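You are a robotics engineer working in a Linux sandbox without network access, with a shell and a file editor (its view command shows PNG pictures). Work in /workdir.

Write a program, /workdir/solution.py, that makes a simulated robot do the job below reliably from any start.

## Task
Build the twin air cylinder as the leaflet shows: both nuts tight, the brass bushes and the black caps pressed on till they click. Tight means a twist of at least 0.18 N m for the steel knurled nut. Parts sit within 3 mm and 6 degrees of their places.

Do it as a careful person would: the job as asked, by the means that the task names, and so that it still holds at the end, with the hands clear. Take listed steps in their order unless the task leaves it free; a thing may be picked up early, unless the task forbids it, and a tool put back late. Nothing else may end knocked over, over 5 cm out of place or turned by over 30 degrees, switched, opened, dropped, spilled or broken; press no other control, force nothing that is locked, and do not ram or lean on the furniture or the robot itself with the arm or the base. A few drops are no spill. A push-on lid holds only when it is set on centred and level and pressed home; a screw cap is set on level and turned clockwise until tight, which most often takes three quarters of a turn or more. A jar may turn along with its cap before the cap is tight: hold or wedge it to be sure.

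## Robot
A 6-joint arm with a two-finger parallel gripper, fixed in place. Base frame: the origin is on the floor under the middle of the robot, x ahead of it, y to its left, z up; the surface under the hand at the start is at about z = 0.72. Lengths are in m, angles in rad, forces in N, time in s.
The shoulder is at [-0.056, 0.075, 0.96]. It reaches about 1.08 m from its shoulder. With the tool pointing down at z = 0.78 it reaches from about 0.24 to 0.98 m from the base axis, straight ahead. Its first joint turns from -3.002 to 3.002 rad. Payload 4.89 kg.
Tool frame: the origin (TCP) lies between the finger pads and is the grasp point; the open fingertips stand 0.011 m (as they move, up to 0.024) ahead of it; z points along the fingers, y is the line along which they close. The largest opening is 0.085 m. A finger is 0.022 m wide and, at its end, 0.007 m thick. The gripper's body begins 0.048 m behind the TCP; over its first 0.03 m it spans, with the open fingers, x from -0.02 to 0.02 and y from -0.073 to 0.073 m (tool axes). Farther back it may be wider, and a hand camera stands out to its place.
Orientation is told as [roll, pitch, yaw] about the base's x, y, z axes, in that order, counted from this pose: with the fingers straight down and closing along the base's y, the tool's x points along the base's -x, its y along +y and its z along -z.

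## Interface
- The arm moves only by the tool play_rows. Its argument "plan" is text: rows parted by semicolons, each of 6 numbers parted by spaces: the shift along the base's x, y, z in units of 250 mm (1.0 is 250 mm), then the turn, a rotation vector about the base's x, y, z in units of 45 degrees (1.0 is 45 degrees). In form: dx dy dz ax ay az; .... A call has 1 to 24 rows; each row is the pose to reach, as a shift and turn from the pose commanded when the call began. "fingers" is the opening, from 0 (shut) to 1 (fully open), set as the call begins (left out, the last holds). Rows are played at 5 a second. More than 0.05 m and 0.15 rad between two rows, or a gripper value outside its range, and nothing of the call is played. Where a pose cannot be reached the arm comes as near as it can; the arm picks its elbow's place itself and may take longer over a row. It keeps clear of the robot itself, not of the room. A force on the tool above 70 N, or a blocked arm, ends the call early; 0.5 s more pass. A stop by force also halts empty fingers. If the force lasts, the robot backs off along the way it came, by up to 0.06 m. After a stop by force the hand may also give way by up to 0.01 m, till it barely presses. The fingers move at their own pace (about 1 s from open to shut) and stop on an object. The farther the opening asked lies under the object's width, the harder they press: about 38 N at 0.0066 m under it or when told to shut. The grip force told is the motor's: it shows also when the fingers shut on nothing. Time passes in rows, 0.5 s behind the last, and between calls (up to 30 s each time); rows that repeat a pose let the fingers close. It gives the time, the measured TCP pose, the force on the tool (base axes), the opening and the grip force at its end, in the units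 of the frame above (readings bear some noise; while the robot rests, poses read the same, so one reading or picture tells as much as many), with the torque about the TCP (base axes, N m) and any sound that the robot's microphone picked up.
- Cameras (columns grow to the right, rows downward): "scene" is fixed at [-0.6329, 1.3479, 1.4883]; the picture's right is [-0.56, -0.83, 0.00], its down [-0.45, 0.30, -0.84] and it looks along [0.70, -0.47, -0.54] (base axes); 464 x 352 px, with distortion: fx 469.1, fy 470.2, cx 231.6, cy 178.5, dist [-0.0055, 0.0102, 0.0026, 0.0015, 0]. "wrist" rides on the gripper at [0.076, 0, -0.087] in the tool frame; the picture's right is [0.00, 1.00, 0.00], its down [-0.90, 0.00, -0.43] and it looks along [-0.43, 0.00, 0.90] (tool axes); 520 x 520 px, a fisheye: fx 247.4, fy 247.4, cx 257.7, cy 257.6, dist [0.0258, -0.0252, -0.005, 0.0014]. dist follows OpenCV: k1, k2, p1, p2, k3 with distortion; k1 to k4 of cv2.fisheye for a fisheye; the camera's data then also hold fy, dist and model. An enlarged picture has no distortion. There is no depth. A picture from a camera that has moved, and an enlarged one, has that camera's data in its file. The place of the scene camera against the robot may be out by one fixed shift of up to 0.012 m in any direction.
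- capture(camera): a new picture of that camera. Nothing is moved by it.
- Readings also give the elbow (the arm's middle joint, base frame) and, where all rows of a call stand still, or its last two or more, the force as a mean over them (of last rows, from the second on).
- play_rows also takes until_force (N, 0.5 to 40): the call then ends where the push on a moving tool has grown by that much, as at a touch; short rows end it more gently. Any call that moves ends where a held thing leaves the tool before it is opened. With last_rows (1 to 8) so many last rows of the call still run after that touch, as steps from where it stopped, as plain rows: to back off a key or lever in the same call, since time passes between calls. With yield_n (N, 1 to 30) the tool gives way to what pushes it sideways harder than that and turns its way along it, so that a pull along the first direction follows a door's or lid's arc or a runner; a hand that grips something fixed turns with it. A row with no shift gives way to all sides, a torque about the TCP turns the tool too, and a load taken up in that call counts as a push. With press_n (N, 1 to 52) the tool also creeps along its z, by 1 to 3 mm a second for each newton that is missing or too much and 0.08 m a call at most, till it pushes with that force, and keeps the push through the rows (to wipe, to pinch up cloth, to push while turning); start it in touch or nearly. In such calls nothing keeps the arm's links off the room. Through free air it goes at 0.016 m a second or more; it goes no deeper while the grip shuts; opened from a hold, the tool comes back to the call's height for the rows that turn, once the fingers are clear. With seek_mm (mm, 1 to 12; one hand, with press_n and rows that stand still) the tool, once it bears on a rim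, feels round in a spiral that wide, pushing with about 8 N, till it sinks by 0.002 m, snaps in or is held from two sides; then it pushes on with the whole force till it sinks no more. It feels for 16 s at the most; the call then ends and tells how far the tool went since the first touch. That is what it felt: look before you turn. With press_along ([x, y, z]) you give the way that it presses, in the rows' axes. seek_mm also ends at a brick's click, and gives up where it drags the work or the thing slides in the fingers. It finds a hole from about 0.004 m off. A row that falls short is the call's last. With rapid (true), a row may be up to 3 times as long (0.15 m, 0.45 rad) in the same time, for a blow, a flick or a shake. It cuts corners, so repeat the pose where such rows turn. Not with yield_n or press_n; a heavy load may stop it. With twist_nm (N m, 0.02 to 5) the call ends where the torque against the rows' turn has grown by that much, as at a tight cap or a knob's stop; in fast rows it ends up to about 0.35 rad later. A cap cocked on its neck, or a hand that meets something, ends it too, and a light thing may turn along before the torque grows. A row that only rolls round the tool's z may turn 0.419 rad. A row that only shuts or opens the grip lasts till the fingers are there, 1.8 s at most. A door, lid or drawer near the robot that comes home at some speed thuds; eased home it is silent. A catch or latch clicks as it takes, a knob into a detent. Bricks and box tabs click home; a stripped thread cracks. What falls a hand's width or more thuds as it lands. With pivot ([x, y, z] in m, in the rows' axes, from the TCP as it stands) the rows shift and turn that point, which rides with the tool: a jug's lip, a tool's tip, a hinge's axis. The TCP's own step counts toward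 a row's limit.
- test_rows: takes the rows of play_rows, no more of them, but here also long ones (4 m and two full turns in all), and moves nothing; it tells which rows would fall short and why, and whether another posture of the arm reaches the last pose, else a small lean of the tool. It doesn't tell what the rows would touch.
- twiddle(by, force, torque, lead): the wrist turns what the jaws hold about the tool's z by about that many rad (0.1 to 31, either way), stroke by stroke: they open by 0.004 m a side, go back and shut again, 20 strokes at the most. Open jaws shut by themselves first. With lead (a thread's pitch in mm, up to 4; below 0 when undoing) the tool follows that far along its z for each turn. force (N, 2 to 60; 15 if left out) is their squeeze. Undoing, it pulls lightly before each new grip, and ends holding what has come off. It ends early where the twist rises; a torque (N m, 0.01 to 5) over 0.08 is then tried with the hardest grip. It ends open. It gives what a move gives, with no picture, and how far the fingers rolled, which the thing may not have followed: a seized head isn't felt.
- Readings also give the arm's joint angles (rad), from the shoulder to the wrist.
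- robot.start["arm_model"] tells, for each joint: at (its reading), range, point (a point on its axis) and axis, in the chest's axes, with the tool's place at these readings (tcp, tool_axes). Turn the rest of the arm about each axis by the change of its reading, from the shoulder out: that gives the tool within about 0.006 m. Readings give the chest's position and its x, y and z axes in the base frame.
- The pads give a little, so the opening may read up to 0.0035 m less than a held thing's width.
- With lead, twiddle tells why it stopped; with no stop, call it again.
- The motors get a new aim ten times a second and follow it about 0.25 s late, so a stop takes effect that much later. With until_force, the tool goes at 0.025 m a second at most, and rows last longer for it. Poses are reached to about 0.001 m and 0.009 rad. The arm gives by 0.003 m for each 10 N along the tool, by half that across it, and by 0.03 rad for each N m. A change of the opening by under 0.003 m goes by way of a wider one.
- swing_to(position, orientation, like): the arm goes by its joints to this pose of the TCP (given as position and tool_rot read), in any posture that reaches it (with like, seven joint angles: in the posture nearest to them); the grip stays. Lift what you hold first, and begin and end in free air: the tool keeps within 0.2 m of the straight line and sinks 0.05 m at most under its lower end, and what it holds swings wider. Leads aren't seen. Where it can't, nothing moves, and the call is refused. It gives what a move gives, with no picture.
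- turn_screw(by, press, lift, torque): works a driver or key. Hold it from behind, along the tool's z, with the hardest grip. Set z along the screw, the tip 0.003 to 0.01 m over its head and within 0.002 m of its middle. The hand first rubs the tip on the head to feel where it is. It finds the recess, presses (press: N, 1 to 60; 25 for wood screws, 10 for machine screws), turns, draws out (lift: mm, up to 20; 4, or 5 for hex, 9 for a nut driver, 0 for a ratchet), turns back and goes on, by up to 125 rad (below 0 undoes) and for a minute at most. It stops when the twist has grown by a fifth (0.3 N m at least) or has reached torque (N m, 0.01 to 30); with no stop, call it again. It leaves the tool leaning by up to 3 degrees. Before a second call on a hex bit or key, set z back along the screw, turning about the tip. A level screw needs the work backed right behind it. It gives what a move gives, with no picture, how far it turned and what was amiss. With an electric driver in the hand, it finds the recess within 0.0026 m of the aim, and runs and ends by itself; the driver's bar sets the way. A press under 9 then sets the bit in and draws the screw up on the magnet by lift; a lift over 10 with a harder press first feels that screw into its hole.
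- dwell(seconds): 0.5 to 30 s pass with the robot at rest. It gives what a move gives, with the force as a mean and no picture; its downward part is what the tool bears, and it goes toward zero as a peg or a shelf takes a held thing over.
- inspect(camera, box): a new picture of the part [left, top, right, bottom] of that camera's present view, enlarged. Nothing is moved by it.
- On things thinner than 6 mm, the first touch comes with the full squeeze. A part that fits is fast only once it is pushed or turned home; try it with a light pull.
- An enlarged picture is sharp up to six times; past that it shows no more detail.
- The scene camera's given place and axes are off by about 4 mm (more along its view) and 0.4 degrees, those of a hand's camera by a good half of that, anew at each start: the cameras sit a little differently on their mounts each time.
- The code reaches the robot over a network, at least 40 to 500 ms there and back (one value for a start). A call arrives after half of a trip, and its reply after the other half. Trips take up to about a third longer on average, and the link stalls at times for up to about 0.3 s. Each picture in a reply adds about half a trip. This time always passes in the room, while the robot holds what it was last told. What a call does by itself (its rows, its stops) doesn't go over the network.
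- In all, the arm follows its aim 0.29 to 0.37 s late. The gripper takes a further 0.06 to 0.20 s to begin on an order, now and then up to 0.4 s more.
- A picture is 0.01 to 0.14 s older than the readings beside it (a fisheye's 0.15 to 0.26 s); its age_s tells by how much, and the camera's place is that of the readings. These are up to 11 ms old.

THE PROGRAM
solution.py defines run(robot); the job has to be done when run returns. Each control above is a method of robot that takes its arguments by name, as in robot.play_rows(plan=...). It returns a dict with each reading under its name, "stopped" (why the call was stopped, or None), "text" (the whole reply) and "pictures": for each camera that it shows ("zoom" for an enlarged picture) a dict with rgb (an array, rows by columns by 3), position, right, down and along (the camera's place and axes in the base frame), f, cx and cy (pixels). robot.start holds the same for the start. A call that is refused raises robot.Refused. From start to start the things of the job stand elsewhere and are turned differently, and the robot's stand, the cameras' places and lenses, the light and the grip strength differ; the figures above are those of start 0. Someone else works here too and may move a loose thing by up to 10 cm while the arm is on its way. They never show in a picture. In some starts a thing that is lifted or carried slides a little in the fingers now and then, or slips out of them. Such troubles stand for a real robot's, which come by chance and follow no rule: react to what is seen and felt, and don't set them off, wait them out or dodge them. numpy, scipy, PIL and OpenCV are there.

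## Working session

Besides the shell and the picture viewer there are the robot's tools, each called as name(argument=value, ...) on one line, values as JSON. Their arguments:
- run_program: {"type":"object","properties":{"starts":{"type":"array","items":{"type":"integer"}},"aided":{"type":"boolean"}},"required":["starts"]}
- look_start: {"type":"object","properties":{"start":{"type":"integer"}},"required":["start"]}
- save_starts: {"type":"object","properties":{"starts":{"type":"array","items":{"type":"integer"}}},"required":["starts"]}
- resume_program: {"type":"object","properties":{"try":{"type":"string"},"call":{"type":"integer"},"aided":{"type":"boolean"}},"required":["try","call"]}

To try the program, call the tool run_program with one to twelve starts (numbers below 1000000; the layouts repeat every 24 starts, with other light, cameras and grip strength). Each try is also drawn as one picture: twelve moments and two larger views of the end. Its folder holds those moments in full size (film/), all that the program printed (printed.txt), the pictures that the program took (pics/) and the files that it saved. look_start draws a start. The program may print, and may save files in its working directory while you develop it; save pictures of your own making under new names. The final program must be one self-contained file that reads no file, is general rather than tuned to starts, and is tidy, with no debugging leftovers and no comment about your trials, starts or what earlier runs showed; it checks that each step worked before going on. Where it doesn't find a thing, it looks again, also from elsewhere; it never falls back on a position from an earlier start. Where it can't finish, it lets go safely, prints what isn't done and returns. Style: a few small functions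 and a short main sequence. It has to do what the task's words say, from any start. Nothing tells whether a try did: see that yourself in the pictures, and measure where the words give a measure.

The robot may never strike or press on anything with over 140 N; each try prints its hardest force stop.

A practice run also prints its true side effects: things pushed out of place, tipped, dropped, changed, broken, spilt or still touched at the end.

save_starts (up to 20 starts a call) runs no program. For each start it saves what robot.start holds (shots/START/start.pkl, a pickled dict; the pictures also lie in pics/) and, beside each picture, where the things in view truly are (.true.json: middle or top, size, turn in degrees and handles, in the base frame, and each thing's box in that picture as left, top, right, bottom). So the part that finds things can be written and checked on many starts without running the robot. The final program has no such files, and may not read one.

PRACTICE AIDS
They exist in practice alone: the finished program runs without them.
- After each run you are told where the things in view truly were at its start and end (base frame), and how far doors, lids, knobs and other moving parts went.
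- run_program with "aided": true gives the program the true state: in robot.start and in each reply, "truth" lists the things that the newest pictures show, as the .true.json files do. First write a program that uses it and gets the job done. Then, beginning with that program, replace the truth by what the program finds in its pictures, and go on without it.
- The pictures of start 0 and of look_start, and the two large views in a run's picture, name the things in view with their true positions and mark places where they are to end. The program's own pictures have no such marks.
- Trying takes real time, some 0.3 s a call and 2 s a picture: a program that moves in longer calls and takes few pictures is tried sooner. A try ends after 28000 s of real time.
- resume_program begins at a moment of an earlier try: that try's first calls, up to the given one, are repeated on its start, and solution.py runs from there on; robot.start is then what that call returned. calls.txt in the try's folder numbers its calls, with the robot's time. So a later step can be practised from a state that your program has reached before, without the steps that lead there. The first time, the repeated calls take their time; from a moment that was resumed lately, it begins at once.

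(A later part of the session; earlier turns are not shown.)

```bash
cd /workdir && ls && cat src/a_shapes.py src/b_vision.py
```

```text
dev
pics
runs
shots
solution.py
src
start0
"""Builds the twin air cylinder. Lengths are in mm; poses are 4x4 matrices in the base frame."""
from dataclasses import dataclass
from itertools import product

import cv2
import numpy as np
from numpy.linalg import inv, norm
from scipy.spatial.transform import Rotation


# ---------------------------------------------------------------- geometry

UP = np.array([0.0, 0.0, 1.0])
DOWNWARD = np.diag([-1.0, 1.0, -1.0, 1.0])


class Trouble(Exception):
    """A step did not work."""


def frame(place=(0, 0, 0), turn=(0, 0, 0)):
    pose = np.eye(4)
    pose[:3, :3] = cv2.Rodrigues(np.array(turn, float))[0]
    pose[:3, 3] = place
    return pose


def spin(angle):
    return frame(turn=angle * UP)


def raised(pose, height):
    return frame(height * UP) @ pose


def apply(pose, points):
    return np.asarray(points, float) @ pose[:3, :3].T + pose[:3, 3]


def turn_between(first, second):
    return Rotation.from_matrix(second[:3, :3] @ first[:3, :3].T).as_rotvec()


def heading(pose):
    return np.arctan2(pose[1, 0] - pose[0, 1], pose[0, 0] + pose[1, 1])


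def slant(pose):
    """The angle between the pose's z axis and the upward direction."""
    return np.arccos(np.clip(pose[2, 2], -1, 1))


def apart(first, second):
    return norm(first[:2, 3] - second[:2, 3])


def unit(vectors):
    return vectors / np.maximum(norm(vectors, axis=-1, keepdims=True), 1e-9)


def wrapped(angle):
    return (angle + np.pi) % (2 * np.pi) - np.pi


def spaced(start, end, step):
    return np.linspace(start, end, 1 + int(np.ceil(norm(np.subtract(end, start)) / step)))


def ring(x, radius, z, count):
    angle = np.linspace(0, 2 * np.pi, count, endpoint=False)
    outward = np.c_[np.cos(angle), np.sin(angle), np.zeros(count)]
    return radius * outward + (x, 0, z), np.cross(UP, outward)


def line(start, end):
    points = spaced(start, end, 2.5)
    return points, np.tile(unit(np.subtract(end, start)), (len(points), 1))


class Shape:
    """A solid of boxes (low corner, high corner), and of posts and holes (x, [(radius, z), ...])."""

    def __init__(self, boxes=(), posts=(), holes=()):
        self.boxes = [np.sort(np.array(box, float), axis=0) for box in boxes]
        self.posts = [(x, np.array(profile, float)) for x, profile in posts]
        self.holes = [(x, np.array(profile, float)) for x, profile in holes]

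    def gap(self, points):
        """About how far the points are outside the solid, with its holes filled."""
        x, y, z = np.moveaxis(points, -1, 0)
        gaps = []
        for low, high in self.boxes:
            beyond = np.maximum(low - points, points - high)
            gaps.append(norm(np.maximum(beyond, 0), axis=-1) + np.minimum(beyond.max(-1), 0))
        for middle, profile in self.posts:
            radius, height = profile.T
            sideways = np.hypot(x - middle, y) - np.interp(z, height, radius)
            gaps.append(np.maximum(sideways, np.maximum(height[0] - z, z - height[-1])))
        return np.min(gaps, axis=0)

    def hides(self, points, eye):
        """Which of the points the solid hides from the eye."""
        steps = np.r_[0.3, 0.7, 1.2, 2:30:1.5, 30:240:4]
        steps = np.minimum(steps, norm(eye - points, axis=1)[:, None] - 30)
        rays = points[:, None] + unit(eye - points)[:, None] * steps[..., None]
        solid = self.gap(rays) < -0.01
        for middle, profile in self.holes:
            bore = np.interp(rays[..., 2], profile[:, 1], profile[:, 0], 0, 0)
            solid &= np.hypot(rays[..., 0] - middle, rays[..., 1]) >= bore
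        return solid.any(1)

    def edges(self, eye):
        """Points on the edges and outlines that the eye sees, with their directions."""
        found = [ring(x, radius, z, int(24 + 2 * radius))
                 for x, profile in self.posts + self.holes for radius, z in profile]
        for x, profile in self.posts:
            for ((radius, low), (next_radius, high)), side in product(zip(profile, profile[1:]), (-1, 1)):
                away = np.hypot(eye[0] - x, eye[1])
                if radius == next_radius and away > radius:
                    angle = np.arctan2(eye[1], eye[0] - x) + side * np.arccos(radius / away)
                    foot = np.array([x + radius * np.cos(angle), radius * np.sin(angle), 0])
                    found.append(line(foot + low * UP, foot + high * UP))
        for low, high in self.boxes:
            for side, z in product((low, high), (low[2], high[2])):
                found.append(line((low[0] + 4, side[1], z), (high[0] - 4, side[1], z)))
                found.append(line((side[0], low[1] + 4, z), (side[0], high[1] - 4, z)))
        points, directions = (np.vstack(column) for column in zip(*found))
        seen = ~self.hides(points, eye)
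        return points[seen], directions[seen]

    def skin(self, step=6):
        """Points all over the solid, to keep clear of."""
        points = [list(product(*(spaced(a, b, step) for a, b in box.T))) for box in self.boxes]
        for x, profile in self.posts:
            radius, height = profile.T
            points += [ring(x, np.interp(z, height, radius), z, 12)[0]
                       for z in np.r_[height, spaced(height[0], height[-1], 2 * step)]]
        points = np.vstack(points)
        return points[self.gap(points) > -0.5]


def slab(length, width, height):
    return [((-length / 2, -width / 2, 0), (length / 2, width / 2, height))]


def pair(x, profile):
    return [(-x, profile), (x, profile)]


def fingertip(opening):
    """How far the fingertips stand ahead of the TCP."""
    return np.interp(opening, (0, 21, 35, 45, 55, 70, 85), (24, 24, 23, 21.7, 19.8, 16.2, 11))


def hand_shape(opening):
    """The gripper with its camera, in the tool frame."""
    half, tip = opening / 2, fingertip(opening)
    boxes = [((-20, -70, -95), (20, 70, -48)), ((-40, -40, -200), (40, 40, -72)),
             ((-62, -18, -120), (-38, 18, -70)), ((38, -17, -130), (104, 17, -82))]
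    for side in (-1, 1):
        for width, thickness, back, front in ((11, 8, 38, 0), (8, 15, 38, 4), (20, 24, 60, 32),
                                              (15, 38, 72, 36), (15, 48, 72, 50)):
            boxes.append(((-width, side * half, tip - back), (width, side * (half + thickness), tip - front)))
    return Shape(boxes)


# ---------------------------------------------------------------- the parts

BORE, TIE, RACK_HOLE = 26, 76, 35       # distances of these axes from the middle of base and rack

SHAPES = {
    "base": Shape(slab(190, 58, 24), pair(TIE, [(4, 24), (4, 129), (3, 130)]),
                  pair(BORE, [(15.3, 16), (15.3, 22.5), (16.8, 24)])),
    "rack": Shape(slab(140, 60, 30), holes=pair(RACK_HOLE, [(13, 5), (13, 29), (14, 30)])),
    "head": Shape(slab(190, 42, 20), holes=pair(BORE, [(9.2, 4), (9.2, 19.2), (10, 20)])
                  + pair(TIE, [(4.5, 1.5), (4.5, 19.2), (5.3, 20)])),
    "yoke": Shape(slab(84, 26, 12), holes=pair(BORE, [(5.8, 0), (4.6, 1.2), (4.6, 10.8), (5.8, 12)])),
    "barrel": Shape(posts=[(0, [(14.5, 0), (15, 0.5), (15, 89.5), (14.5, 90)])],
                    holes=[(0, [(13.8, 0), (13, 0.8), (13, 89.2), (13.8, 90)])]),
    "rod": Shape(posts=[(0, [(11.6, 0), (12.6, 1), (12.6, 13), (11.6, 14), (6, 14.01), (6, 133.5),
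                             (5.5, 134), (4, 134.01), (4, 155), (3, 156)])]),
    "sleeve": Shape(posts=[(0, [(9.8, 0), (11, 1.2), (11, 28.8), (9.8, 30)])],
                    holes=[(0, [(8, 0), (6.5, 1.5), (6.5, 28.5), (8, 30)])]),
    "nut": Shape(posts=[(0, [(10, 0), (10, 5), (13.4, 5.01), (13.4, 19), (12.4, 20)])],
                 holes=[(0, [(5.6, 0), (4.4, 1.2), (4.4, 20)])]),
    "bush": Shape(posts=[(0, [(8, 0), (9, 1), (9, 12), (12.5, 12.01), (12.5, 23), (11.5, 24)])],
                  holes=[(0, [(7.6, 0), (6.4, 1.2), (6.4, 24)])]),
    "cap": Shape(posts=[(0, [(11, 0), (11, 15), (8, 19)])], holes=[(0, [(5.4, 0), (4.2, 1.2), (4.2, 10)])]),
    "leaflet": Shape(slab(420, 322, 2)),
}
SKINS = {kind: shape.skin(12 if kind == "leaflet" else 6) for kind, shape in SHAPES.items()}


@dataclass(eq=False)
class Thing:
    kind: str
    pose: np.ndarray
    fitted: bool = False

    @property
    def shape(self):
        return SHAPES[self.kind]

    @property
    def height(self):
        return SKINS[self.kind][:, 2].max()

    @property
    def middle(self):
        return apply(self.pose, self.height / 2 * UP)

    @property
    def skin(self):
        return apply(self.pose, SKINS[self.kind])

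    @property
    def round(self):
        return not self.shape.boxes


# ---------------------------------------------------------------- pictures

def camera_pose(picture):
    axes = np.array([picture["right"], picture["down"], picture["along"]]).T
    return frame(1000 * np.array(picture["position"]), Rotation.from_matrix(axes).as_rotvec())


def sample(image, pixels):
    """The image's values at the pixels (an array of rows of points), 0 outside it."""
    return cv2.remap(image, np.clip(pixels, -9, 9999).astype(np.float32), None, cv2.INTER_LINEAR)


def edge_field(image):
    """Each pixel's edge direction as a doubled angle: length 1 on an edge, near 0 on a plain face."""
    dx, dy = (cv2.Scharr(image, cv2.CV_32F, *order, scale=1 / 32) for order in ((1, 0), (0, 1)))
    power = (dx * dx + dy * dy).sum(2)
    grain = max(1.0, 9 * np.percentile(power[power > 1e-4], 35)) if power.max() > 1e-4 else 1.0
    return np.dstack([(dx * dx - dy * dy).sum(2), 2 * (dx * dy).sum(2)]) / (power + grain)[..., None], grain


def doubled(normals):
    return np.stack([normals[..., 0] ** 2 - normals[..., 1] ** 2, 2 * normals[..., 0] * normals[..., 1]], -1)


class View:
    """A picture with its camera's pose and the solids (shape, pose) of the hand that may hide things."""

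    def __init__(self, picture, pose, screens=()):
        self.picture, self.pose, self.screens = picture, pose, list(screens)
        self.rgb = np.asarray(picture["rgb"], np.float32)
        self.size = np.array(self.rgb.shape[1::-1])
        self.image = cv2.GaussianBlur(16 * np.sqrt(self.rgb + 10), (0, 0), 0.8)
        self.field, grain = edge_field(self.image)
        self.grain = np.sqrt(grain)

    def project(self, points):
        return project(self.picture, apply(inv(self.pose), points))

    def scale(self, point):
        """Pixels for each mm at that point."""
        return norm(self.project(point + self.pose[:3, 0]) - self.project(point))

    def shows(self, points):
        pixels = self.project(points)
        inside = ((pixels > 3) & (pixels < self.size - 4)).all(-1)
        return inside & (unit(points - self.pose[:3, 3]) @ self.pose[:3, 2] > 0.52)

    def edges(self, thing, others=()):
        """The thing's edge points and directions, in its own frame, that this view should show."""
        eye = self.pose[:3, 3]
        points, directions = thing.shape.edges(apply(inv(thing.pose), eye))
        placed = apply(thing.pose, points)
        seen = self.shows(placed)
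        for shape, pose in self.screens + [(other.shape, other.pose) for other in others if other is not thing]:
            if seen.any():
                seen[seen] = ~shape.hides(apply(inv(pose), placed[seen]), apply(inv(pose), eye))
        return points[seen], directions[seen]

    def trace(self, points, directions):
        """The pixels of edge points and the normals of their edges."""
        pixels = self.project(points)
        return pixels, unit(self.project(points + 0.1 * directions) - pixels)[..., ::-1] * (1, -1)

    def nearest_edges(self, pixels, normals, span):
        """How far along each normal a true edge lies, and how much to trust it (0 for none)."""
        steps = np.arange(-np.ceil(span) - 1, np.ceil(span) + 1.1, 0.5)
        across = pixels[:, None] + normals[:, None] * steps[:, None]
        along = (normals[:, ::-1] * (1, -1))[:, None]
        profile = sum(sample(self.image, across + k * along) for k in (-1.5, 0, 1.5)) / 3
        slope = norm(profile[:, 2:] - profile[:, :-2], axis=2)
        before, here, after = slope[:, :-2], slope[:, 1:-1], slope[:, 2:]
        aligned = (sample(self.field, across[:, 2:-2]) * doubled(normals)[:, None]).sum(2) > 0.4
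        merit = ((here > before) & (here >= after) & aligned) * np.sqrt(here) * np.exp(-2 * (steps[2:-2] / span) ** 2)
        best = np.arange(len(pixels)), merit.argmax(1)
        bend = np.minimum(before[best] - 2 * here[best] + after[best], -1e-6)
        offsets = steps[2:-2][best[1]] + np.clip(0.25 * (before[best] - after[best]) / bend, -0.3, 0.3)
        return offsets, (merit[best] > 0) * np.minimum(here[best] / (5 * self.grain), 1)


def project(lens, points):
    """The pixels of points given in the camera's frame."""
    flat = points[..., :2] / np.maximum(points[..., 2:], 1.0)
    radius = np.maximum(norm(flat, axis=-1, keepdims=True), 1e-9)
    if lens.get("model") == "fisheye":
        angle = np.arctan(radius)
        flat = flat * angle * np.polyval([*lens["dist"][::-1], 1], angle ** 2) / radius
    elif "dist" in lens:
        flat = flat * (1 + lens["dist"][0] * radius ** 2 + lens["dist"][1] * radius ** 4)
    return flat * (lens["f"], lens.get("fy", lens["f"])) + (lens["cx"], lens["cy"])


def nudge(twist, pivot=(0, 0, 0)):
    """A shift (first three numbers) and a turn (last three) about the pivot."""
    return frame(np.add(pivot, twist[:3]), twist[3:]) @ frame(np.negative(pivot))


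def edge_equations(view, pose, edges, span, movers):
    """Linear equations for small twists, in the movers' frames, that bring model edges onto true ones."""
    points, directions = apply(pose, edges[0]), edges[1] @ pose[:3, :3].T
    pixels, normals = view.trace(points, directions)
    reach = max(2.0, span * view.scale(points.mean(0)))
    offsets, trust = view.nearest_edges(pixels, normals, reach)
    slopes = [((view.project(apply(mover @ nudge(twist) @ inv(mover), points)) - pixels) * normals).sum(1) / 1e-4
              for mover in movers for twist in 1e-4 * np.eye(6)]
    return np.transpose(slopes), offsets, trust, np.full(len(points), reach / 4)


def solve(equations, give, so_far=0):
    """Robust least squares; give tells how far each unknown may stray from where it began."""
    slopes, offsets, trust, tolerance = (np.concatenate(column) for column in zip(*equations))
    slopes, change = slopes * give, np.zeros(len(give))
    for softness in (4, 2, 1, 1, 1):
        weight = trust / (1 + ((offsets - slopes @ change) / (softness * tolerance)) ** 2) / (2 * tolerance) ** 2
        change = np.linalg.solve((slopes.T * weight) @ slopes + np.eye(len(give)),
                                 (slopes.T * weight) @ offsets - so_far / np.maximum(give, 1e-9))
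    return change * give, np.mean((trust > 0) & (abs(offsets - slopes @ change) < 2 * tolerance))


def snap(thing, view, slack, others=(), pivot=(0, 0, 0)):
    """Moves the thing to the best of a grid of poses, within the slack for each of six directions."""
    points, directions = view.edges(thing, others)
    if len(points) < 20:
        return
    points, directions = (column[::1 + len(column) // 200] for column in (points, directions))
    lever = np.r_[1, 1, 1, [np.percentile(norm(points - pivot, axis=1), 80)] * 3]
    scale = view.scale(apply(thing.pose, points.mean(0)))
    step = max(0.6, 1.2 / scale)
    while np.prod(2 * np.ceil(slack * lever / step) + 1) > 3000:
        step *= 1.15
    grid = [np.linspace(-most, most, 2 * int(np.ceil(most * arm / step)) + 1) for most, arm in zip(slack, lever)]
    poses = thing.pose @ np.array([nudge(twist, pivot) for twist in product(*grid)])
    turns = poses[:, :3, :3].transpose(0, 2, 1)
    pixels, normals = view.trace(points @ turns + poses[:, None, :3, 3], directions @ turns)
    field = cv2.GaussianBlur(view.field, (0, 0), 0.45 * step * scale)
    thing.pose = poses[(sample(field, pixels) * doubled(normals)).sum((1, 2)).argmax()]


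def fit(thing, views, give, others=(), pivot=(0, 0, 0), spans=(1.5, 0.8, 0.4, 0.3)):
    """Refines the thing's pose on the pictures' edges; returns the share of its edges that are there."""
    shown = [(view, view.edges(thing, others)) for view in views]
    shown = [(view, edges) for view, edges in shown if len(edges[0]) >= 20]
    total, share = np.zeros(6), 0.0
    for span in spans if shown else ():
        mover = thing.pose @ frame(pivot)
        twist, share = solve([edge_equations(view, thing.pose, edges, span, [mover]) for view, edges in shown],
                             np.array(give, float), total)
        thing.pose, total = thing.pose @ nudge(twist, pivot), total + twist
    return share


def fit_mount(thing, views):
    """Refines a standing thing's pose together with the camera's; returns the camera's correction."""
    correction, give = np.eye(4), np.array([5, 5, 5, 0, 0, 0.05, 3, 3, 3, 0.01, 0.01, 0.01])
    for span in (6, 4, 3, 2, 1.2, 0.8, 0.5, 0.4):
        twists, share = solve([edge_equations(view, thing.pose, view.edges(thing), span, [thing.pose, view.pose])
                               for view in views], give)
        thing.pose, correction = thing.pose @ nudge(twists[:6]), correction @ inv(nudge(twists[6:]))
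        for view in views:
            view.pose = view.pose @ inv(nudge(twists[6:]))
    return correction, share
```

```bash
cd /workdir && cat src/c_arm.py dev/dbg.py dev/common.py dev/e1.py dev/e3.py dev/b.sh
```

```text
# ---------------------------------------------------------------- the arm

class Linkage:
    """The arm's links, to tell beforehand whether a pose is reached and where the links then are."""

    def __init__(self, start):
        model = start["arm_model"]
        point, axis = 1000 * np.array(model["point"]), np.array(model["axis"])
        self.shoulder = 1000 * np.array(start["chest position"]) + point[0]
        self.upper = norm(np.cross(point[3] - point[1], axis[1]))
        self.fore = norm(np.cross(point[4] - point[3], axis[1]))
        self.side = (point[5] - point[0]) @ axis[1]
        self.wrist = abs((point[6] - point[5]) @ axis[5])
        self.hand = (1000 * np.array(model["tcp"]) - point[5]) @ axis[6]

    def solve(self, pose):
        """The reach to spare, the first and last joints' angles and the links as (end, end, radius)."""
        centre = pose[:3, 3] - self.hand * pose[:3, 2]
        x, y, _ = centre - self.shoulder
        pan = np.arctan2(y, x) - np.arcsin(min(1, self.side / np.hypot(x, y)))
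        ahead, left = spin(pan)[:3, :2].T
        link = unit(np.cross(pose[:3, 2], left))
        roll = np.arctan2(pose[:3, 1] @ link, -pose[:3, 0] @ link)
        wrist = centre - self.wrist * link - self.side * left
        span = wrist - self.shoulder
        bend = (self.upper ** 2 + span @ span - self.fore ** 2) / (2 * self.upper * norm(span))
        rise = np.arctan2(span[2], span @ ahead) + np.arccos(np.clip(bend, -1, 1))
        elbow = self.shoulder + self.upper * (np.cos(rise) * ahead + np.sin(rise) * UP)
        aside = self.side * left
        links = [(self.shoulder + aside, elbow + aside, 54), (elbow + aside, elbow, 66), (elbow, wrist, 44),
                 (wrist - 15 * left, wrist + aside, 46), (wrist + aside - 20 * link, centre, 46),
                 (centre - 20 * pose[:3, 2], centre + 90 * pose[:3, 2], 46)]
        return min(self.upper + self.fore - norm(span), span @ ahead - 150), pan, roll, links

    def reaches(self, pose, spare=3):
        margin, _, roll, _ = self.solve(pose)
        return margin > spare and abs(roll) < 2.95

    def outward(self, place):
        return unit((place - self.shoulder) * (1, 1, 0))

    def between(self, start, end):
        """Poses along the straight way, turning the way that the last joint allows."""
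        ends = []
        for pose in (start, end):
            _, pan, roll, _ = self.solve(pose)
            yaw = pan - roll + wrapped(heading(pose @ DOWNWARD) - pan + roll)
            ends.append(np.r_[pose[:3, 3], turn_between(spin(yaw) @ DOWNWARD, pose), yaw])
        change = ends[1] - ends[0]
        count = int(max(norm(change[:3]) / 40, (norm(change[3:6]) + abs(change[6])) / 0.14)) + 1
        return [frame(row[:3], row[3:6]) @ spin(row[6]) @ DOWNWARD for row in np.linspace(*ends, count + 1)[1:]]


class Arm:
    """The robot's controls. It keeps the measured pose and the commanded one (the aim)."""

    def __init__(self, robot):
        self.robot, self.links = robot, Linkage(robot.start)
        self.lens = robot.start["pictures"]["wrist"]
        self.clicks = 0
        self.note(robot.start)
        self.aim = self.pose
        self.mount = inv(self.pose) @ camera_pose(self.lens)
        self.told_axes = self.mount[:3, :3]

    def note(self, reply):
        self.reply = reply
        turn = Rotation.from_euler("xyz", reply["tool_rot"]).as_rotvec()
        self.pose = frame(1000 * np.array(reply["position"]), turn) @ DOWNWARD
        self.opening = 1000 * reply["grip_width"]
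        self.force = np.array(reply.get("mean force", reply["wrist_force"]))
        self.clicks += "click" in reply["text"]
        return reply

    def play(self, poses, opening=None, **options):
        """Moves through the poses; returns why it stopped early, or None."""
        if opening is not None:
            options["fingers"] = float(np.clip(opening / 85, 0, 1))
        for first in range(0, len(poses), 20):
            batch = poses[first:first + 20]
            rows = [np.r_[(pose - self.aim)[:3, 3] / 250, turn_between(self.aim, pose) / (np.pi / 4)] for pose in batch]
            plan = "; ".join(" ".join(f"{number:.6f}" for number in row) for row in rows)
            stopped = self.note(self.robot.play_rows(plan=plan, **options))["stopped"]
            self.aim = self.aim_after(batch[-1], stopped or "", options)
            if stopped:
                return stopped
        return None

    def aim_after(self, goal, stopped, options):
        if "row's line" in stopped and norm(turn_between(self.aim, goal)) < 1e-4:
            way = unit((goal - self.aim)[:3, 3])
            return frame(way * (way @ (self.pose - self.aim)[:3, 3])) @ self.aim
        if stopped or "press_n" in options or "yield_n" in options or norm((goal - self.pose)[:3, 3]) > 12:
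            return self.pose
        return goal

    def move(self, pose, **options):
        return self.play(self.links.between(self.aim, pose), **options)

    def shift(self, offset, step=20, **options):
        return self.play([frame(part) @ self.aim for part in spaced(np.zeros(3), offset, step)[1:]], **options)

    def settle(self, pose):
        """Takes up a pose that is close by, whatever the aim was before."""
        angles = Rotation.from_matrix((pose @ DOWNWARD)[:3, :3]).as_euler("xyz")
        self.note(self.robot.swing_to(position=(pose[:3, 3] / 1000).tolist(), orientation=angles.tolist(),
                                      like=self.reply["joint angles"]))
        self.aim = self.pose if self.reply["stopped"] else pose

    def grip(self, opening):
        return self.play([self.aim], opening)

    def press(self, force, rows, **options):
        return self.play([self.aim] * rows, press_n=force, press_along=[0, 0, -1], **options)

    def look(self, points=None, margin=6):
        """A picture of the hand's camera, enlarged around the points if some are given."""
        if points is None:
            picture = self.robot.capture(camera="wrist")["pictures"]["wrist"]
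        else:
            pixels = project(self.lens, apply(inv(self.pose @ self.mount), points))
            size = min(self.lens["rgb"].shape[:2])
            half = np.clip(np.ptp(pixels, axis=0).max() / 2 + margin, size / 12, size / 3)
            middle = np.clip((pixels.min(0) + pixels.max(0)) / 2, half, size - half)
            box = np.r_[middle - half, middle + half].round().tolist()
            picture = self.robot.inspect(camera="wrist", box=box)["pictures"]["zoom"]
        self.pose = self.pose.copy()
        self.pose[:3, :3] = camera_pose(picture)[:3, :3] @ self.told_axes.T
        return View(picture, self.pose @ self.mount, [(hand_shape(self.opening + 1), self.pose)])



# ======== dev hooks
import pickle, time, sys, os
np.set_printoptions(precision=2,suppress=True,linewidth=200)
_N=[0]; _CALLS=[0]
def _overlay(tag,things,view,others=()):
    im=cv2.resize(np.ascontiguousarray(view.picture['rgb'][...,::-1]),None,fx=1.5,fy=1.5,interpolation=cv2.INTER_CUBIC)
    for t in things:
        P=view.edges(t,others)[0]
        if len(P):
            for u in view.project(apply(t.pose,P)): cv2.circle(im,tuple(np.int32((u*1.5+.25)*8)),8,(0,0,255) if t.kind!='yoke' else (0,255,0),-1,cv2.LINE_AA,3)
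    _N[0]+=1; cv2.putText(im,'%d %s'%(_N[0],tag),(5,25),0,.8,(255,0,255),2)
    cv2.imwrite('f%03d.jpg'%_N[0],im,[1,85])
def _p(pose): return '%s tilt %s yaw %.2f'%(pose[:3,3],(pose[:2,2]*1000).round(0),np.degrees(heading(pose)))
_KNOWN={'stopped','text','clock','position','tool_rot','wrist_force','torque','grip_width','gripper_force','joint angles','elbow','chest position','chest axes','pictures','truth','arm_model','mean force',"joints allow a turn about the tool's z of",'stops so far'}
def _show(arm,tag):
    r=arm.reply
    print('  ',tag,'#%d t%.0f'%(_CALLS[0],r['clock']),arm.pose[:3,3],r['tool_rot'],'F',arm.force,'T',r['torque'],'w%.1f'%arm.opening,{k:v for k,v in r.items() if k not in _KNOWN} or '')
class _Proxy:
    def __init__(s,r): s._r=r; s.start=r.start; s.Refused=r.Refused; s.truth=r.start.get('truth')
    def __getattr__(s,n):
        f=getattr(s._r,n)
        def g(**k):
            _CALLS[0]+=1; r=f(**k)
            if r.get('truth') and r.get('pictures'): s.truth=r['truth']
            return r
        return g
def _truth(T):
    out=[]
    for t in T:
        k=t['name'].split()[-1]; y=np.radians(t['yaw'])
        if k in SHAPES and k!='leaflet': out.append(Thing(k,frame(np.r_[t['centre'][:2],t['foot_top_z'][0]]*1000,y*UP)@frame((0,9*(k=='base'),0))))
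    return out
def setup(robot,path):
    global arm,T,get,base,table,by,built,ROBOT
    S=pickle.load(open('/workdir/runs/%s/state.pkl'%path,'rb'))
    now=robot.start; ROBOT=robot=_Proxy(robot); robot.start=S['start']; arm=Arm(robot); arm.note(now); arm.aim=arm.pose; arm.mount=S['mount']
    T=[Thing(k,p,f) for k,p,f in S['T']]; get=lambda k:[t for t in T if t.kind==k]; base=get('base')[0]; table=base.pose[2,3]; by=wrapped(2*heading(base.pose))/2; built=[t for t in T if t.fitted]
    return robot
def save(): pickle.dump(dict(start=ROBOT.start,mount=arm.mount,T=[(t.kind,t.pose,t in built) for t in T]),open('state.pkl','wb'))
def hop(pose,h=1000,**k):
    a=arm.aim.copy(); a[2,3]=h; b=pose.copy(); b[2,3]=h
    arm.play(arm.links.between(arm.aim,a)+arm.links.between(a,b)+arm.links.between(b,pose)+[pose],**k)
def pick(t,gz,w,yaw):
    t.pose=frame(np.r_[t.pose[:2,3],table+5*(t.kind=='rod')],yaw*UP); G=frame(gz*UP)@DOWNWARD
    hop(raised(t.pose@G,t.height-gz+45),950,opening=w+16); v=arm.look(t.skin,12)
    snap(t,v,np.array((6,6,0,0,0,0 if t.round else .05))); s=fit(t,[v],(3,3,0,0,0,0 if t.round else .05)); print(t.kind,'seen',round(s,2),_p(t.pose)); _overlay('pick',[t],v)
    arm.settle(raised(t.pose@G,t.height-gz+35)); arm.shift(-(t.height-gz+35)*UP,5,until_force=6); arm.grip(0); _show(arm,'grip')
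    held=inv(arm.pose)@t.pose; print('   expect',_p(DOWNWARD@held)); return held
def inhand(t,held,gz,extra=()):
    t.pose=arm.pose@held; v=arm.look(np.vstack([t.skin,*extra])); t.pose=arm.pose@held
    s=fit(t,[v],(3,1,3,.02,.1,0 if t.round else .02),pivot=(gz-12)*UP); held=inv(arm.pose)@t.pose; print('   held',round(s,2),_p(DOWNWARD@held)); return held,v
def align(goal,held):
    p=goal@inv(held); arm.move(raised(p,3))
    for i in range(5):
        arm.settle(raised(p,i%2)); e=(arm.pose@held-goal)[:3,3]; print('   align',e,(turn_between(goal,arm.pose@held)*1e3).round(),end='')
        if norm(e[:2])<.35: break
        p=frame(-.7*e*(1,1,0))@p
    print()
def rel(held,seat): return (arm.pose@held-seat)[:3,3]
def tr(*ks): print('   truth',[(t['name'].split()[-1],t['centre'],t['yaw'],t['tilt']) for t in ROBOT.truth if t['name'].split()[-1] in ks])
def run(robot):
    robot=_Proxy(robot); arm=Arm(robot); T=_truth(robot.start['truth']); get=lambda k:[t for t in T if t.kind==k]
    base=get('base')[0]; views=[]
    def tool(p,yaw,lean=0): return frame(p,yaw*UP)@frame(turn=(0,lean,0))@DOWNWARD
    def hop(pose,h=1080,**k):
        a=arm.aim.copy(); a[2,3]=h; b=pose.copy(); b[2,3]=h
        arm.play(arm.links.between(arm.aim,a)+arm.links.between(a,b)+arm.links.between(b,pose)+[pose],**k)
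    for yaw,h,lean in((-1.9,160,0),(-.3,240,.3),(1.2,160,0),(2.2,170,-.3)):
        arm.play(arm.links.between(arm.aim,tool(base.pose[:3,3],yaw,lean)@frame((0,0,-h-30*abs(lean)/.3)))); views.append(arm.look(base.skin))
    c,s=fit_mount(base,views); arm.mount=arm.mount@c; print('mount',c[:3,3],turn_between(np.eye(4),c)*1e3,s,_p(base.pose))
    for v in views: _overlay('cal',[base],v)
    for v in views: b=Thing('base',base.pose); print(fit(b,[v],(3,3,3,0,0,.05)),_p(b.pose))
    table=base.pose[2,3]; by=wrapped(2*heading(base.pose))/2; built=[base]
    def pick(t,gz,w,yaw):
        t.pose=frame(np.r_[t.pose[:2,3],table+5*(t.kind=='rod')],yaw*UP); G=frame(gz*UP)@DOWNWARD
        hop(raised(t.pose@G,t.height-gz+45),950,opening=w+16); v=arm.look(t.skin,12)
        snap(t,v,np.array((6,6,0,0,0,0 if t.round else .05))); s=fit(t,[v],(3,3,0,0,0,0 if t.round else .05)); print(t.kind,'seen',s,_p(t.pose)); _overlay('pick',[t],v)
        arm.settle(raised(t.pose@G,t.height-gz+35)); arm.shift(-(t.height-gz+35)*UP,5,until_force=6); arm.grip(0); _show(arm,'grip')
        held=inv(arm.pose)@t.pose; print('   expect',_p(DOWNWARD@held)); arm.shift(35*UP,6); return held
    def inhand(t,held,gz,extra=()):
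        t.pose=arm.pose@held; v=arm.look(np.vstack([t.skin,*extra])); t.pose=arm.pose@held
        s=fit(t,[v],(3,1,3,.02,.1,0 if t.round else .02),pivot=(gz-12)*UP); held=inv(arm.pose)@t.pose; print('   held',s,_p(DOWNWARD@held)); return held,v
    def align(goal,held):
        arm.move(goal@inv(held)); arm.settle(arm.aim)
        for i in range(14):
            e=(arm.pose@held-goal)[:3,3]
            if norm(e[:2])<.3: break
            p=arm.aim.copy(); p[:3,3]=goal[:3,3]-arm.pose[:3,:3]@held[:3,3]+(.8*UP if i%2==0 else 0); arm.play([p])
        print('   aligned',i,e,turn_between(goal,arm.pose@held)*1e3)
    def rel(held,seat): return (arm.pose@held-seat)[:3,3]
    for kind,gz,w,seatz,entry in(('barrel',88,30,16,24),('rod',132,12,16,106),('sleeve',44,22,32,172)):
        for i,t in enumerate(get(kind)):
            held=pick(t,gz,w,.8 if kind=='rod' else .5 if kind=='barrel' and i==0 else -.8)
            seat=frame(apply(base.pose,((2*i-1)*BORE,0,seatz)),by*UP)
            if kind=='sleeve': seat=seat@spin(np.pi/4)
            hop(raised(seat,entry-seatz+35)@inv(held))
            if kind=='barrel': held,v=inhand(t,held,gz); _overlay('held',[t,base],v,[t])
            else:
                host=get('barrel' if kind=='rod' else 'rod')[i]; top=host.skin[host.skin[:,2]>host.skin[:,2].max()-25]
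                held,v=inhand(t,held,gz,[top]); snap(host,v,np.array([0,0,0,.03,.03,0]),built+[t]); s=fit(host,[v],(.3,.3,0,.02,.02,0),built+[t]); tip=apply(host.pose,host.height*UP); print('   host',s,tip-seat[:3,3],_p(host.pose)); seat[:2,3]=tip[:2]; _overlay('held',[t,host],v,built+[t])
            align(raised(seat,entry-seatz+3),held)
            if kind=='sleeve':
                arm.shift(-15*UP,3,until_force=4); arm.shift(-15*UP,3,until_force=4); _show(arm,'in'); arm.shift(-48*UP,4,until_force=4);  _show(arm,'in'); print('   rel',rel(held,seat))
            else:
                for k in range(3 if kind=='barrel' else 5):
                    arm.press(6,3 if kind=='barrel' else 10,**({'yield_n':2} if i else {})); _show(arm,'press'); print('   rel',rel(held,seat))
            arm.grip(w+10); _show(arm,'open'); arm.shift((40 if kind!='sleeve' else 80)*UP,10); _show(arm,'up'); t.pose=frame(apply(base.pose,((2*i-1)*BORE,0,seatz))); built.append(t)
    v=arm.look(np.vstack([t.skin for t in built])); _overlay('end',built,v,built); print([(t['name'],t['centre'],t['tilt']) for t in robot.truth])
    pickle.dump(dict(start={k:v for k,v in robot.start.items()},mount=arm.mount,T=[(t.kind,t.pose,t in built) for t in T],n=_CALLS[0]),open('state.pkl','wb'))
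def setup(robot,path):
    global arm,T,get,base,table,by,built,ROBOT
    S=pickle.load(open('/workdir/runs/%s/state.pkl'%path,'rb'))
    now=robot.start; ROBOT=robot=_Proxy(robot); robot.start=S['start']; arm=Arm(robot); arm.note(now); arm.aim=arm.pose; arm.mount=S['mount']
    T=[Thing(k,p,f) for k,p,f in S['T']]; get=lambda k:[t for t in T if t.kind==k]; base=get('base')[0]; table=base.pose[2,3]; by=wrapped(2*heading(base.pose))/2; built=[t for t in T if t.fitted]
    return robot
def save(): pickle.dump(dict(start=ROBOT.start,mount=arm.mount,T=[(t.kind,t.pose,t in built) for t in T]),open('state.pkl','wb'))
def hop(pose,h=1000,**k):
    a=arm.aim.copy(); a[2,3]=h; b=pose.copy(); b[2,3]=h
    arm.play(arm.links.between(arm.aim,a)+arm.links.between(a,b)+arm.links.between(b,pose)+[pose],**k)
def pick(t,gz,w,yaw):
    t.pose=frame(np.r_[t.pose[:2,3],table+5*(t.kind=='rod')],yaw*UP); G=frame(gz*UP)@DOWNWARD
    hop(raised(t.pose@G,t.height-gz+45),950,opening=w+16); v=arm.look(t.skin,12)
    snap(t,v,np.array((6,6,0,0,0,0 if t.round else .05))); s=fit(t,[v],(3,3,0,0,0,0 if t.round else .05)); print(t.kind,'seen',round(s,2),_p(t.pose)); _overlay('pick',[t],v)
    arm.settle(raised(t.pose@G,t.height-gz+35)); arm.shift(-(t.height-gz+35)*UP,5,until_force=6); arm.grip(0); _show(arm,'grip')
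    held=inv(arm.pose)@t.pose; print('   expect',_p(DOWNWARD@held)); return held
def inhand(t,held,gz,extra=()):
    t.pose=arm.pose@held; v=arm.look(np.vstack([t.skin,*extra])); t.pose=arm.pose@held
    s=fit(t,[v],(3,1,3,.02,.1,0 if t.round else .02),pivot=(gz-12)*UP); held=inv(arm.pose)@t.pose; print('   held',round(s,2),_p(DOWNWARD@held)); return held,v
def align(goal,held):
    p=goal@inv(held); arm.move(raised(p,3))
    for i in range(5):
        arm.settle(raised(p,i%2)); e=(arm.pose@held-goal)[:3,3]; print('   align',e,(turn_between(goal,arm.pose@held)*1e3).round(),end='')
        if norm(e[:2])<.35: break
        p=frame(-.7*e*(1,1,0))@p
    print()
def rel(held,seat): return (arm.pose@held-seat)[:3,3]
def tr(*ks): print('   truth',[(t['name'].split()[-1],t['centre'],t['yaw'],t['tilt']) for t in ROBOT.truth if t['name'].split()[-1] in ks])
def run(robot):
    robot=setup(robot,'008_start6'); _CALLS[0]=164
    t=get('head')[0]; held=pick(t,25,42,heading(t.pose)); seat=frame(apply(base.pose,(0,0,102)),by*UP)
    hop(raised(seat,80)@inv(held),950); held,v=inhand(t,held,25); _overlay('held',[t,base],v,built+[t])
    align(raised(seat,75),held); arm.shift(-40*UP,5,until_force=5); align(raised(seat,31),held)
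    for k in range(4): arm.press(8,5); _show(arm,'press'); print('   rel',rel(held,seat))
    arm.grip(54); t.pose=seat; built.append(t); arm.shift(70*UP); arm.play([arm.aim]); v=arm.look(t.skin); print(fit(t,[v],(2,2,4,0,0,.02),built),_p(inv(seat)@t.pose)); _overlay('done',built,v,built); tr('head')
    for i,t in enumerate(get('nut')[:1]):
        held=pick(t,31,28,1.4); seat=frame(apply(base.pose,((2*i-1)*TIE,0,122)),by*UP)
        hop(raised(seat,8+38)@inv(held),960); held,v=inhand(t,held,31,[apply(seat,[(0,0,0),(15,0,0)])]); b=Thing('base',base.pose); print(fit(b,[v],(1,1,0,0,0,0),built[1:]+[t]),_p(inv(base.pose)@b.pose)); _overlay('held',[t,b],v,built[1:]+[t])
        align(raised(seat,11),held)
        for k in range(2): arm.press(5,4); _show(arm,'press'); print('   rel',rel(held,seat))
        save()
        for k in range(3):
            a=arm.aim; arm.play([a@spin(.1*j) for j in range(1,4)],press_n=5,twist_nm=.3); _show(arm,'turn'); print('   rel',rel(held,seat))
        arm.grip(36); _show(arm,'open'); arm.move(arm.aim@spin(-.9)); _show(arm,'back')
        r=arm.note(robot.twiddle(by=6,force=20,torque=.3,lead=1.25)); print(r['text'][-400:]); _show(arm,'tw'); arm.aim=arm.pose; t.pose=seat
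        v=arm.look(t.skin,20); snap(t,v,np.array([1,1,8,0,0,0])); print(fit(t,[v],(1,1,5,.02,.02,0)),_p(inv(seat)@t.pose)); _overlay('nut',[t],v); tr('nut','base')
        r=arm.note(robot.twiddle(by=31,force=20,torque=.3,lead=1.25)); print(r['text'][-400:]); _show(arm,'tw'); arm.aim=arm.pose; t.pose=seat
        v=arm.look(t.skin,20); snap(t,v,np.array([1,1,8,0,0,0])); print(fit(t,[v],(1,1,5,.02,.02,0)),_p(inv(seat)@t.pose)); _overlay('nut',[t],v); tr('nut','base')
cd /workdir; cat src/a_shapes.py src/b_vision.py src/c_arm.py dev/dbg.py dev/$1 > solution.py; python3 -c "import solution"
```

```bash
cd /workdir && tail -25 runs/010_start6/calls.txt | cut -c1-220; tail -30 runs/010_start6/printed.txt | cut -c1-400; ls runs/010_start6 | head -30
```

```text
194 302.9 s play_rows
195 303.0 s inspect
196 304.2 s swing_to
197 305.9 s play_rows
198 307.5 s play_rows
199 312.4 s play_rows
200 314.1 s play_rows
201 314.3 s inspect
202 315.6 s play_rows
203 316.6 s swing_to
204 317.5 s swing_to
205 318.5 s swing_to
206 319.4 s swing_to
207 320.4 s swing_to
208 322.0 s play_rows
209 323.5 s play_rows
210 324.9 s play_rows
211 326.2 s play_rows
212 327.6 s play_rows
213 329.2 s play_rows
214 331.4 s play_rows
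215 360.9 s twiddle
216 361.1 s inspect
217 428.5 s twiddle
218 428.7 s inspect
wrist_force: [0.7, 0.3, 1.0]
mean force: [-0.15, -0.1, 0.09]
torque: [0.01, 0.0, -0.01]
grip_width: 0.042
gripper_force: 0.1
joint angles: [-0.257, 0.454, 0.0, 1.723, 2.159, 1.557, 0.159]
elbow: [0.2413, -0.042, 1.3424]
chest position: [0.0001, -0.0001, 0.9599]
chest axes: [[1.0, 0.0, 0.0], [0.0, 1.0, 0.0], [0.0, 0.0, 1.0]]
fingers rolled: 6.004
strokes: 4
   tw #215 t361 [680.  -20.7 875.7] [0.012, 0.017, -0.415] F [-0.15 -0.1   0.09] T [0.01, 0.0, -0.01] w42.0 {'fingers rolled': 6.004, 'strokes': 4}
0.8674698795180723 [-0.24  0.26  5.  ] tilt [-3.  2.] yaw -0.00
   truth [('base', [0.628, 0.036, 0.785], 139.0, 0), ('nut', [0.68, -0.021, 0.857], -28.0, 0), ('nut', [0.854, 0.333, 0.73], 117.0, 0)]
]
tool_rot: [-0.017, -0.005, -2.867]
wrist_force: [0.0, -0.2, -0.4]
mean force: [0.13, -0.33, -0.1]
torque: [0.02, 0.04, 0.01]
grip_width: 0.0415
gripper_force: 0.1
joint angles: [-0.257, 0.457, 0.0, 1.726, 2.169, 1.559, 2.611]
elbow: [0.2421, -0.0386, 1.3403]
chest position: [0.0001, -0.0001, 0.9599]
chest axes: [[1.0, 0.0, 0.0], [0.0, 1.0, 0.0], [0.0, 0.0, 1.0]]
fingers rolled: 18.151
strokes: 7
   tw #217 t428 [679.8 -20.6 872.4] [-0.017, -0.005, -2.867] F [ 0.13 -0.33 -0.1 ] T [0.02, 0.04, 0.01] w41.5 {'fingers rolled': 18.151, 'strokes': 7}
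0.8622754491017964 [-0.45  0.03  1.36] tilt [2. 4.] yaw -0.00
   truth [('base', [0.628, 0.036, 0.785], 139.0, 0), ('nut', [0.68, -0.021, 0.853], 8.0, 0), ('nut', [0.854, 0.333, 0.73], 117.0, 0)]
calls.txt
f001.jpg
f002.jpg
f003.jpg
f004.jpg
f005.jpg
f006.jpg
f007.jpg
film
film.png
pics
printed.txt
solution.py
state.pkl
```

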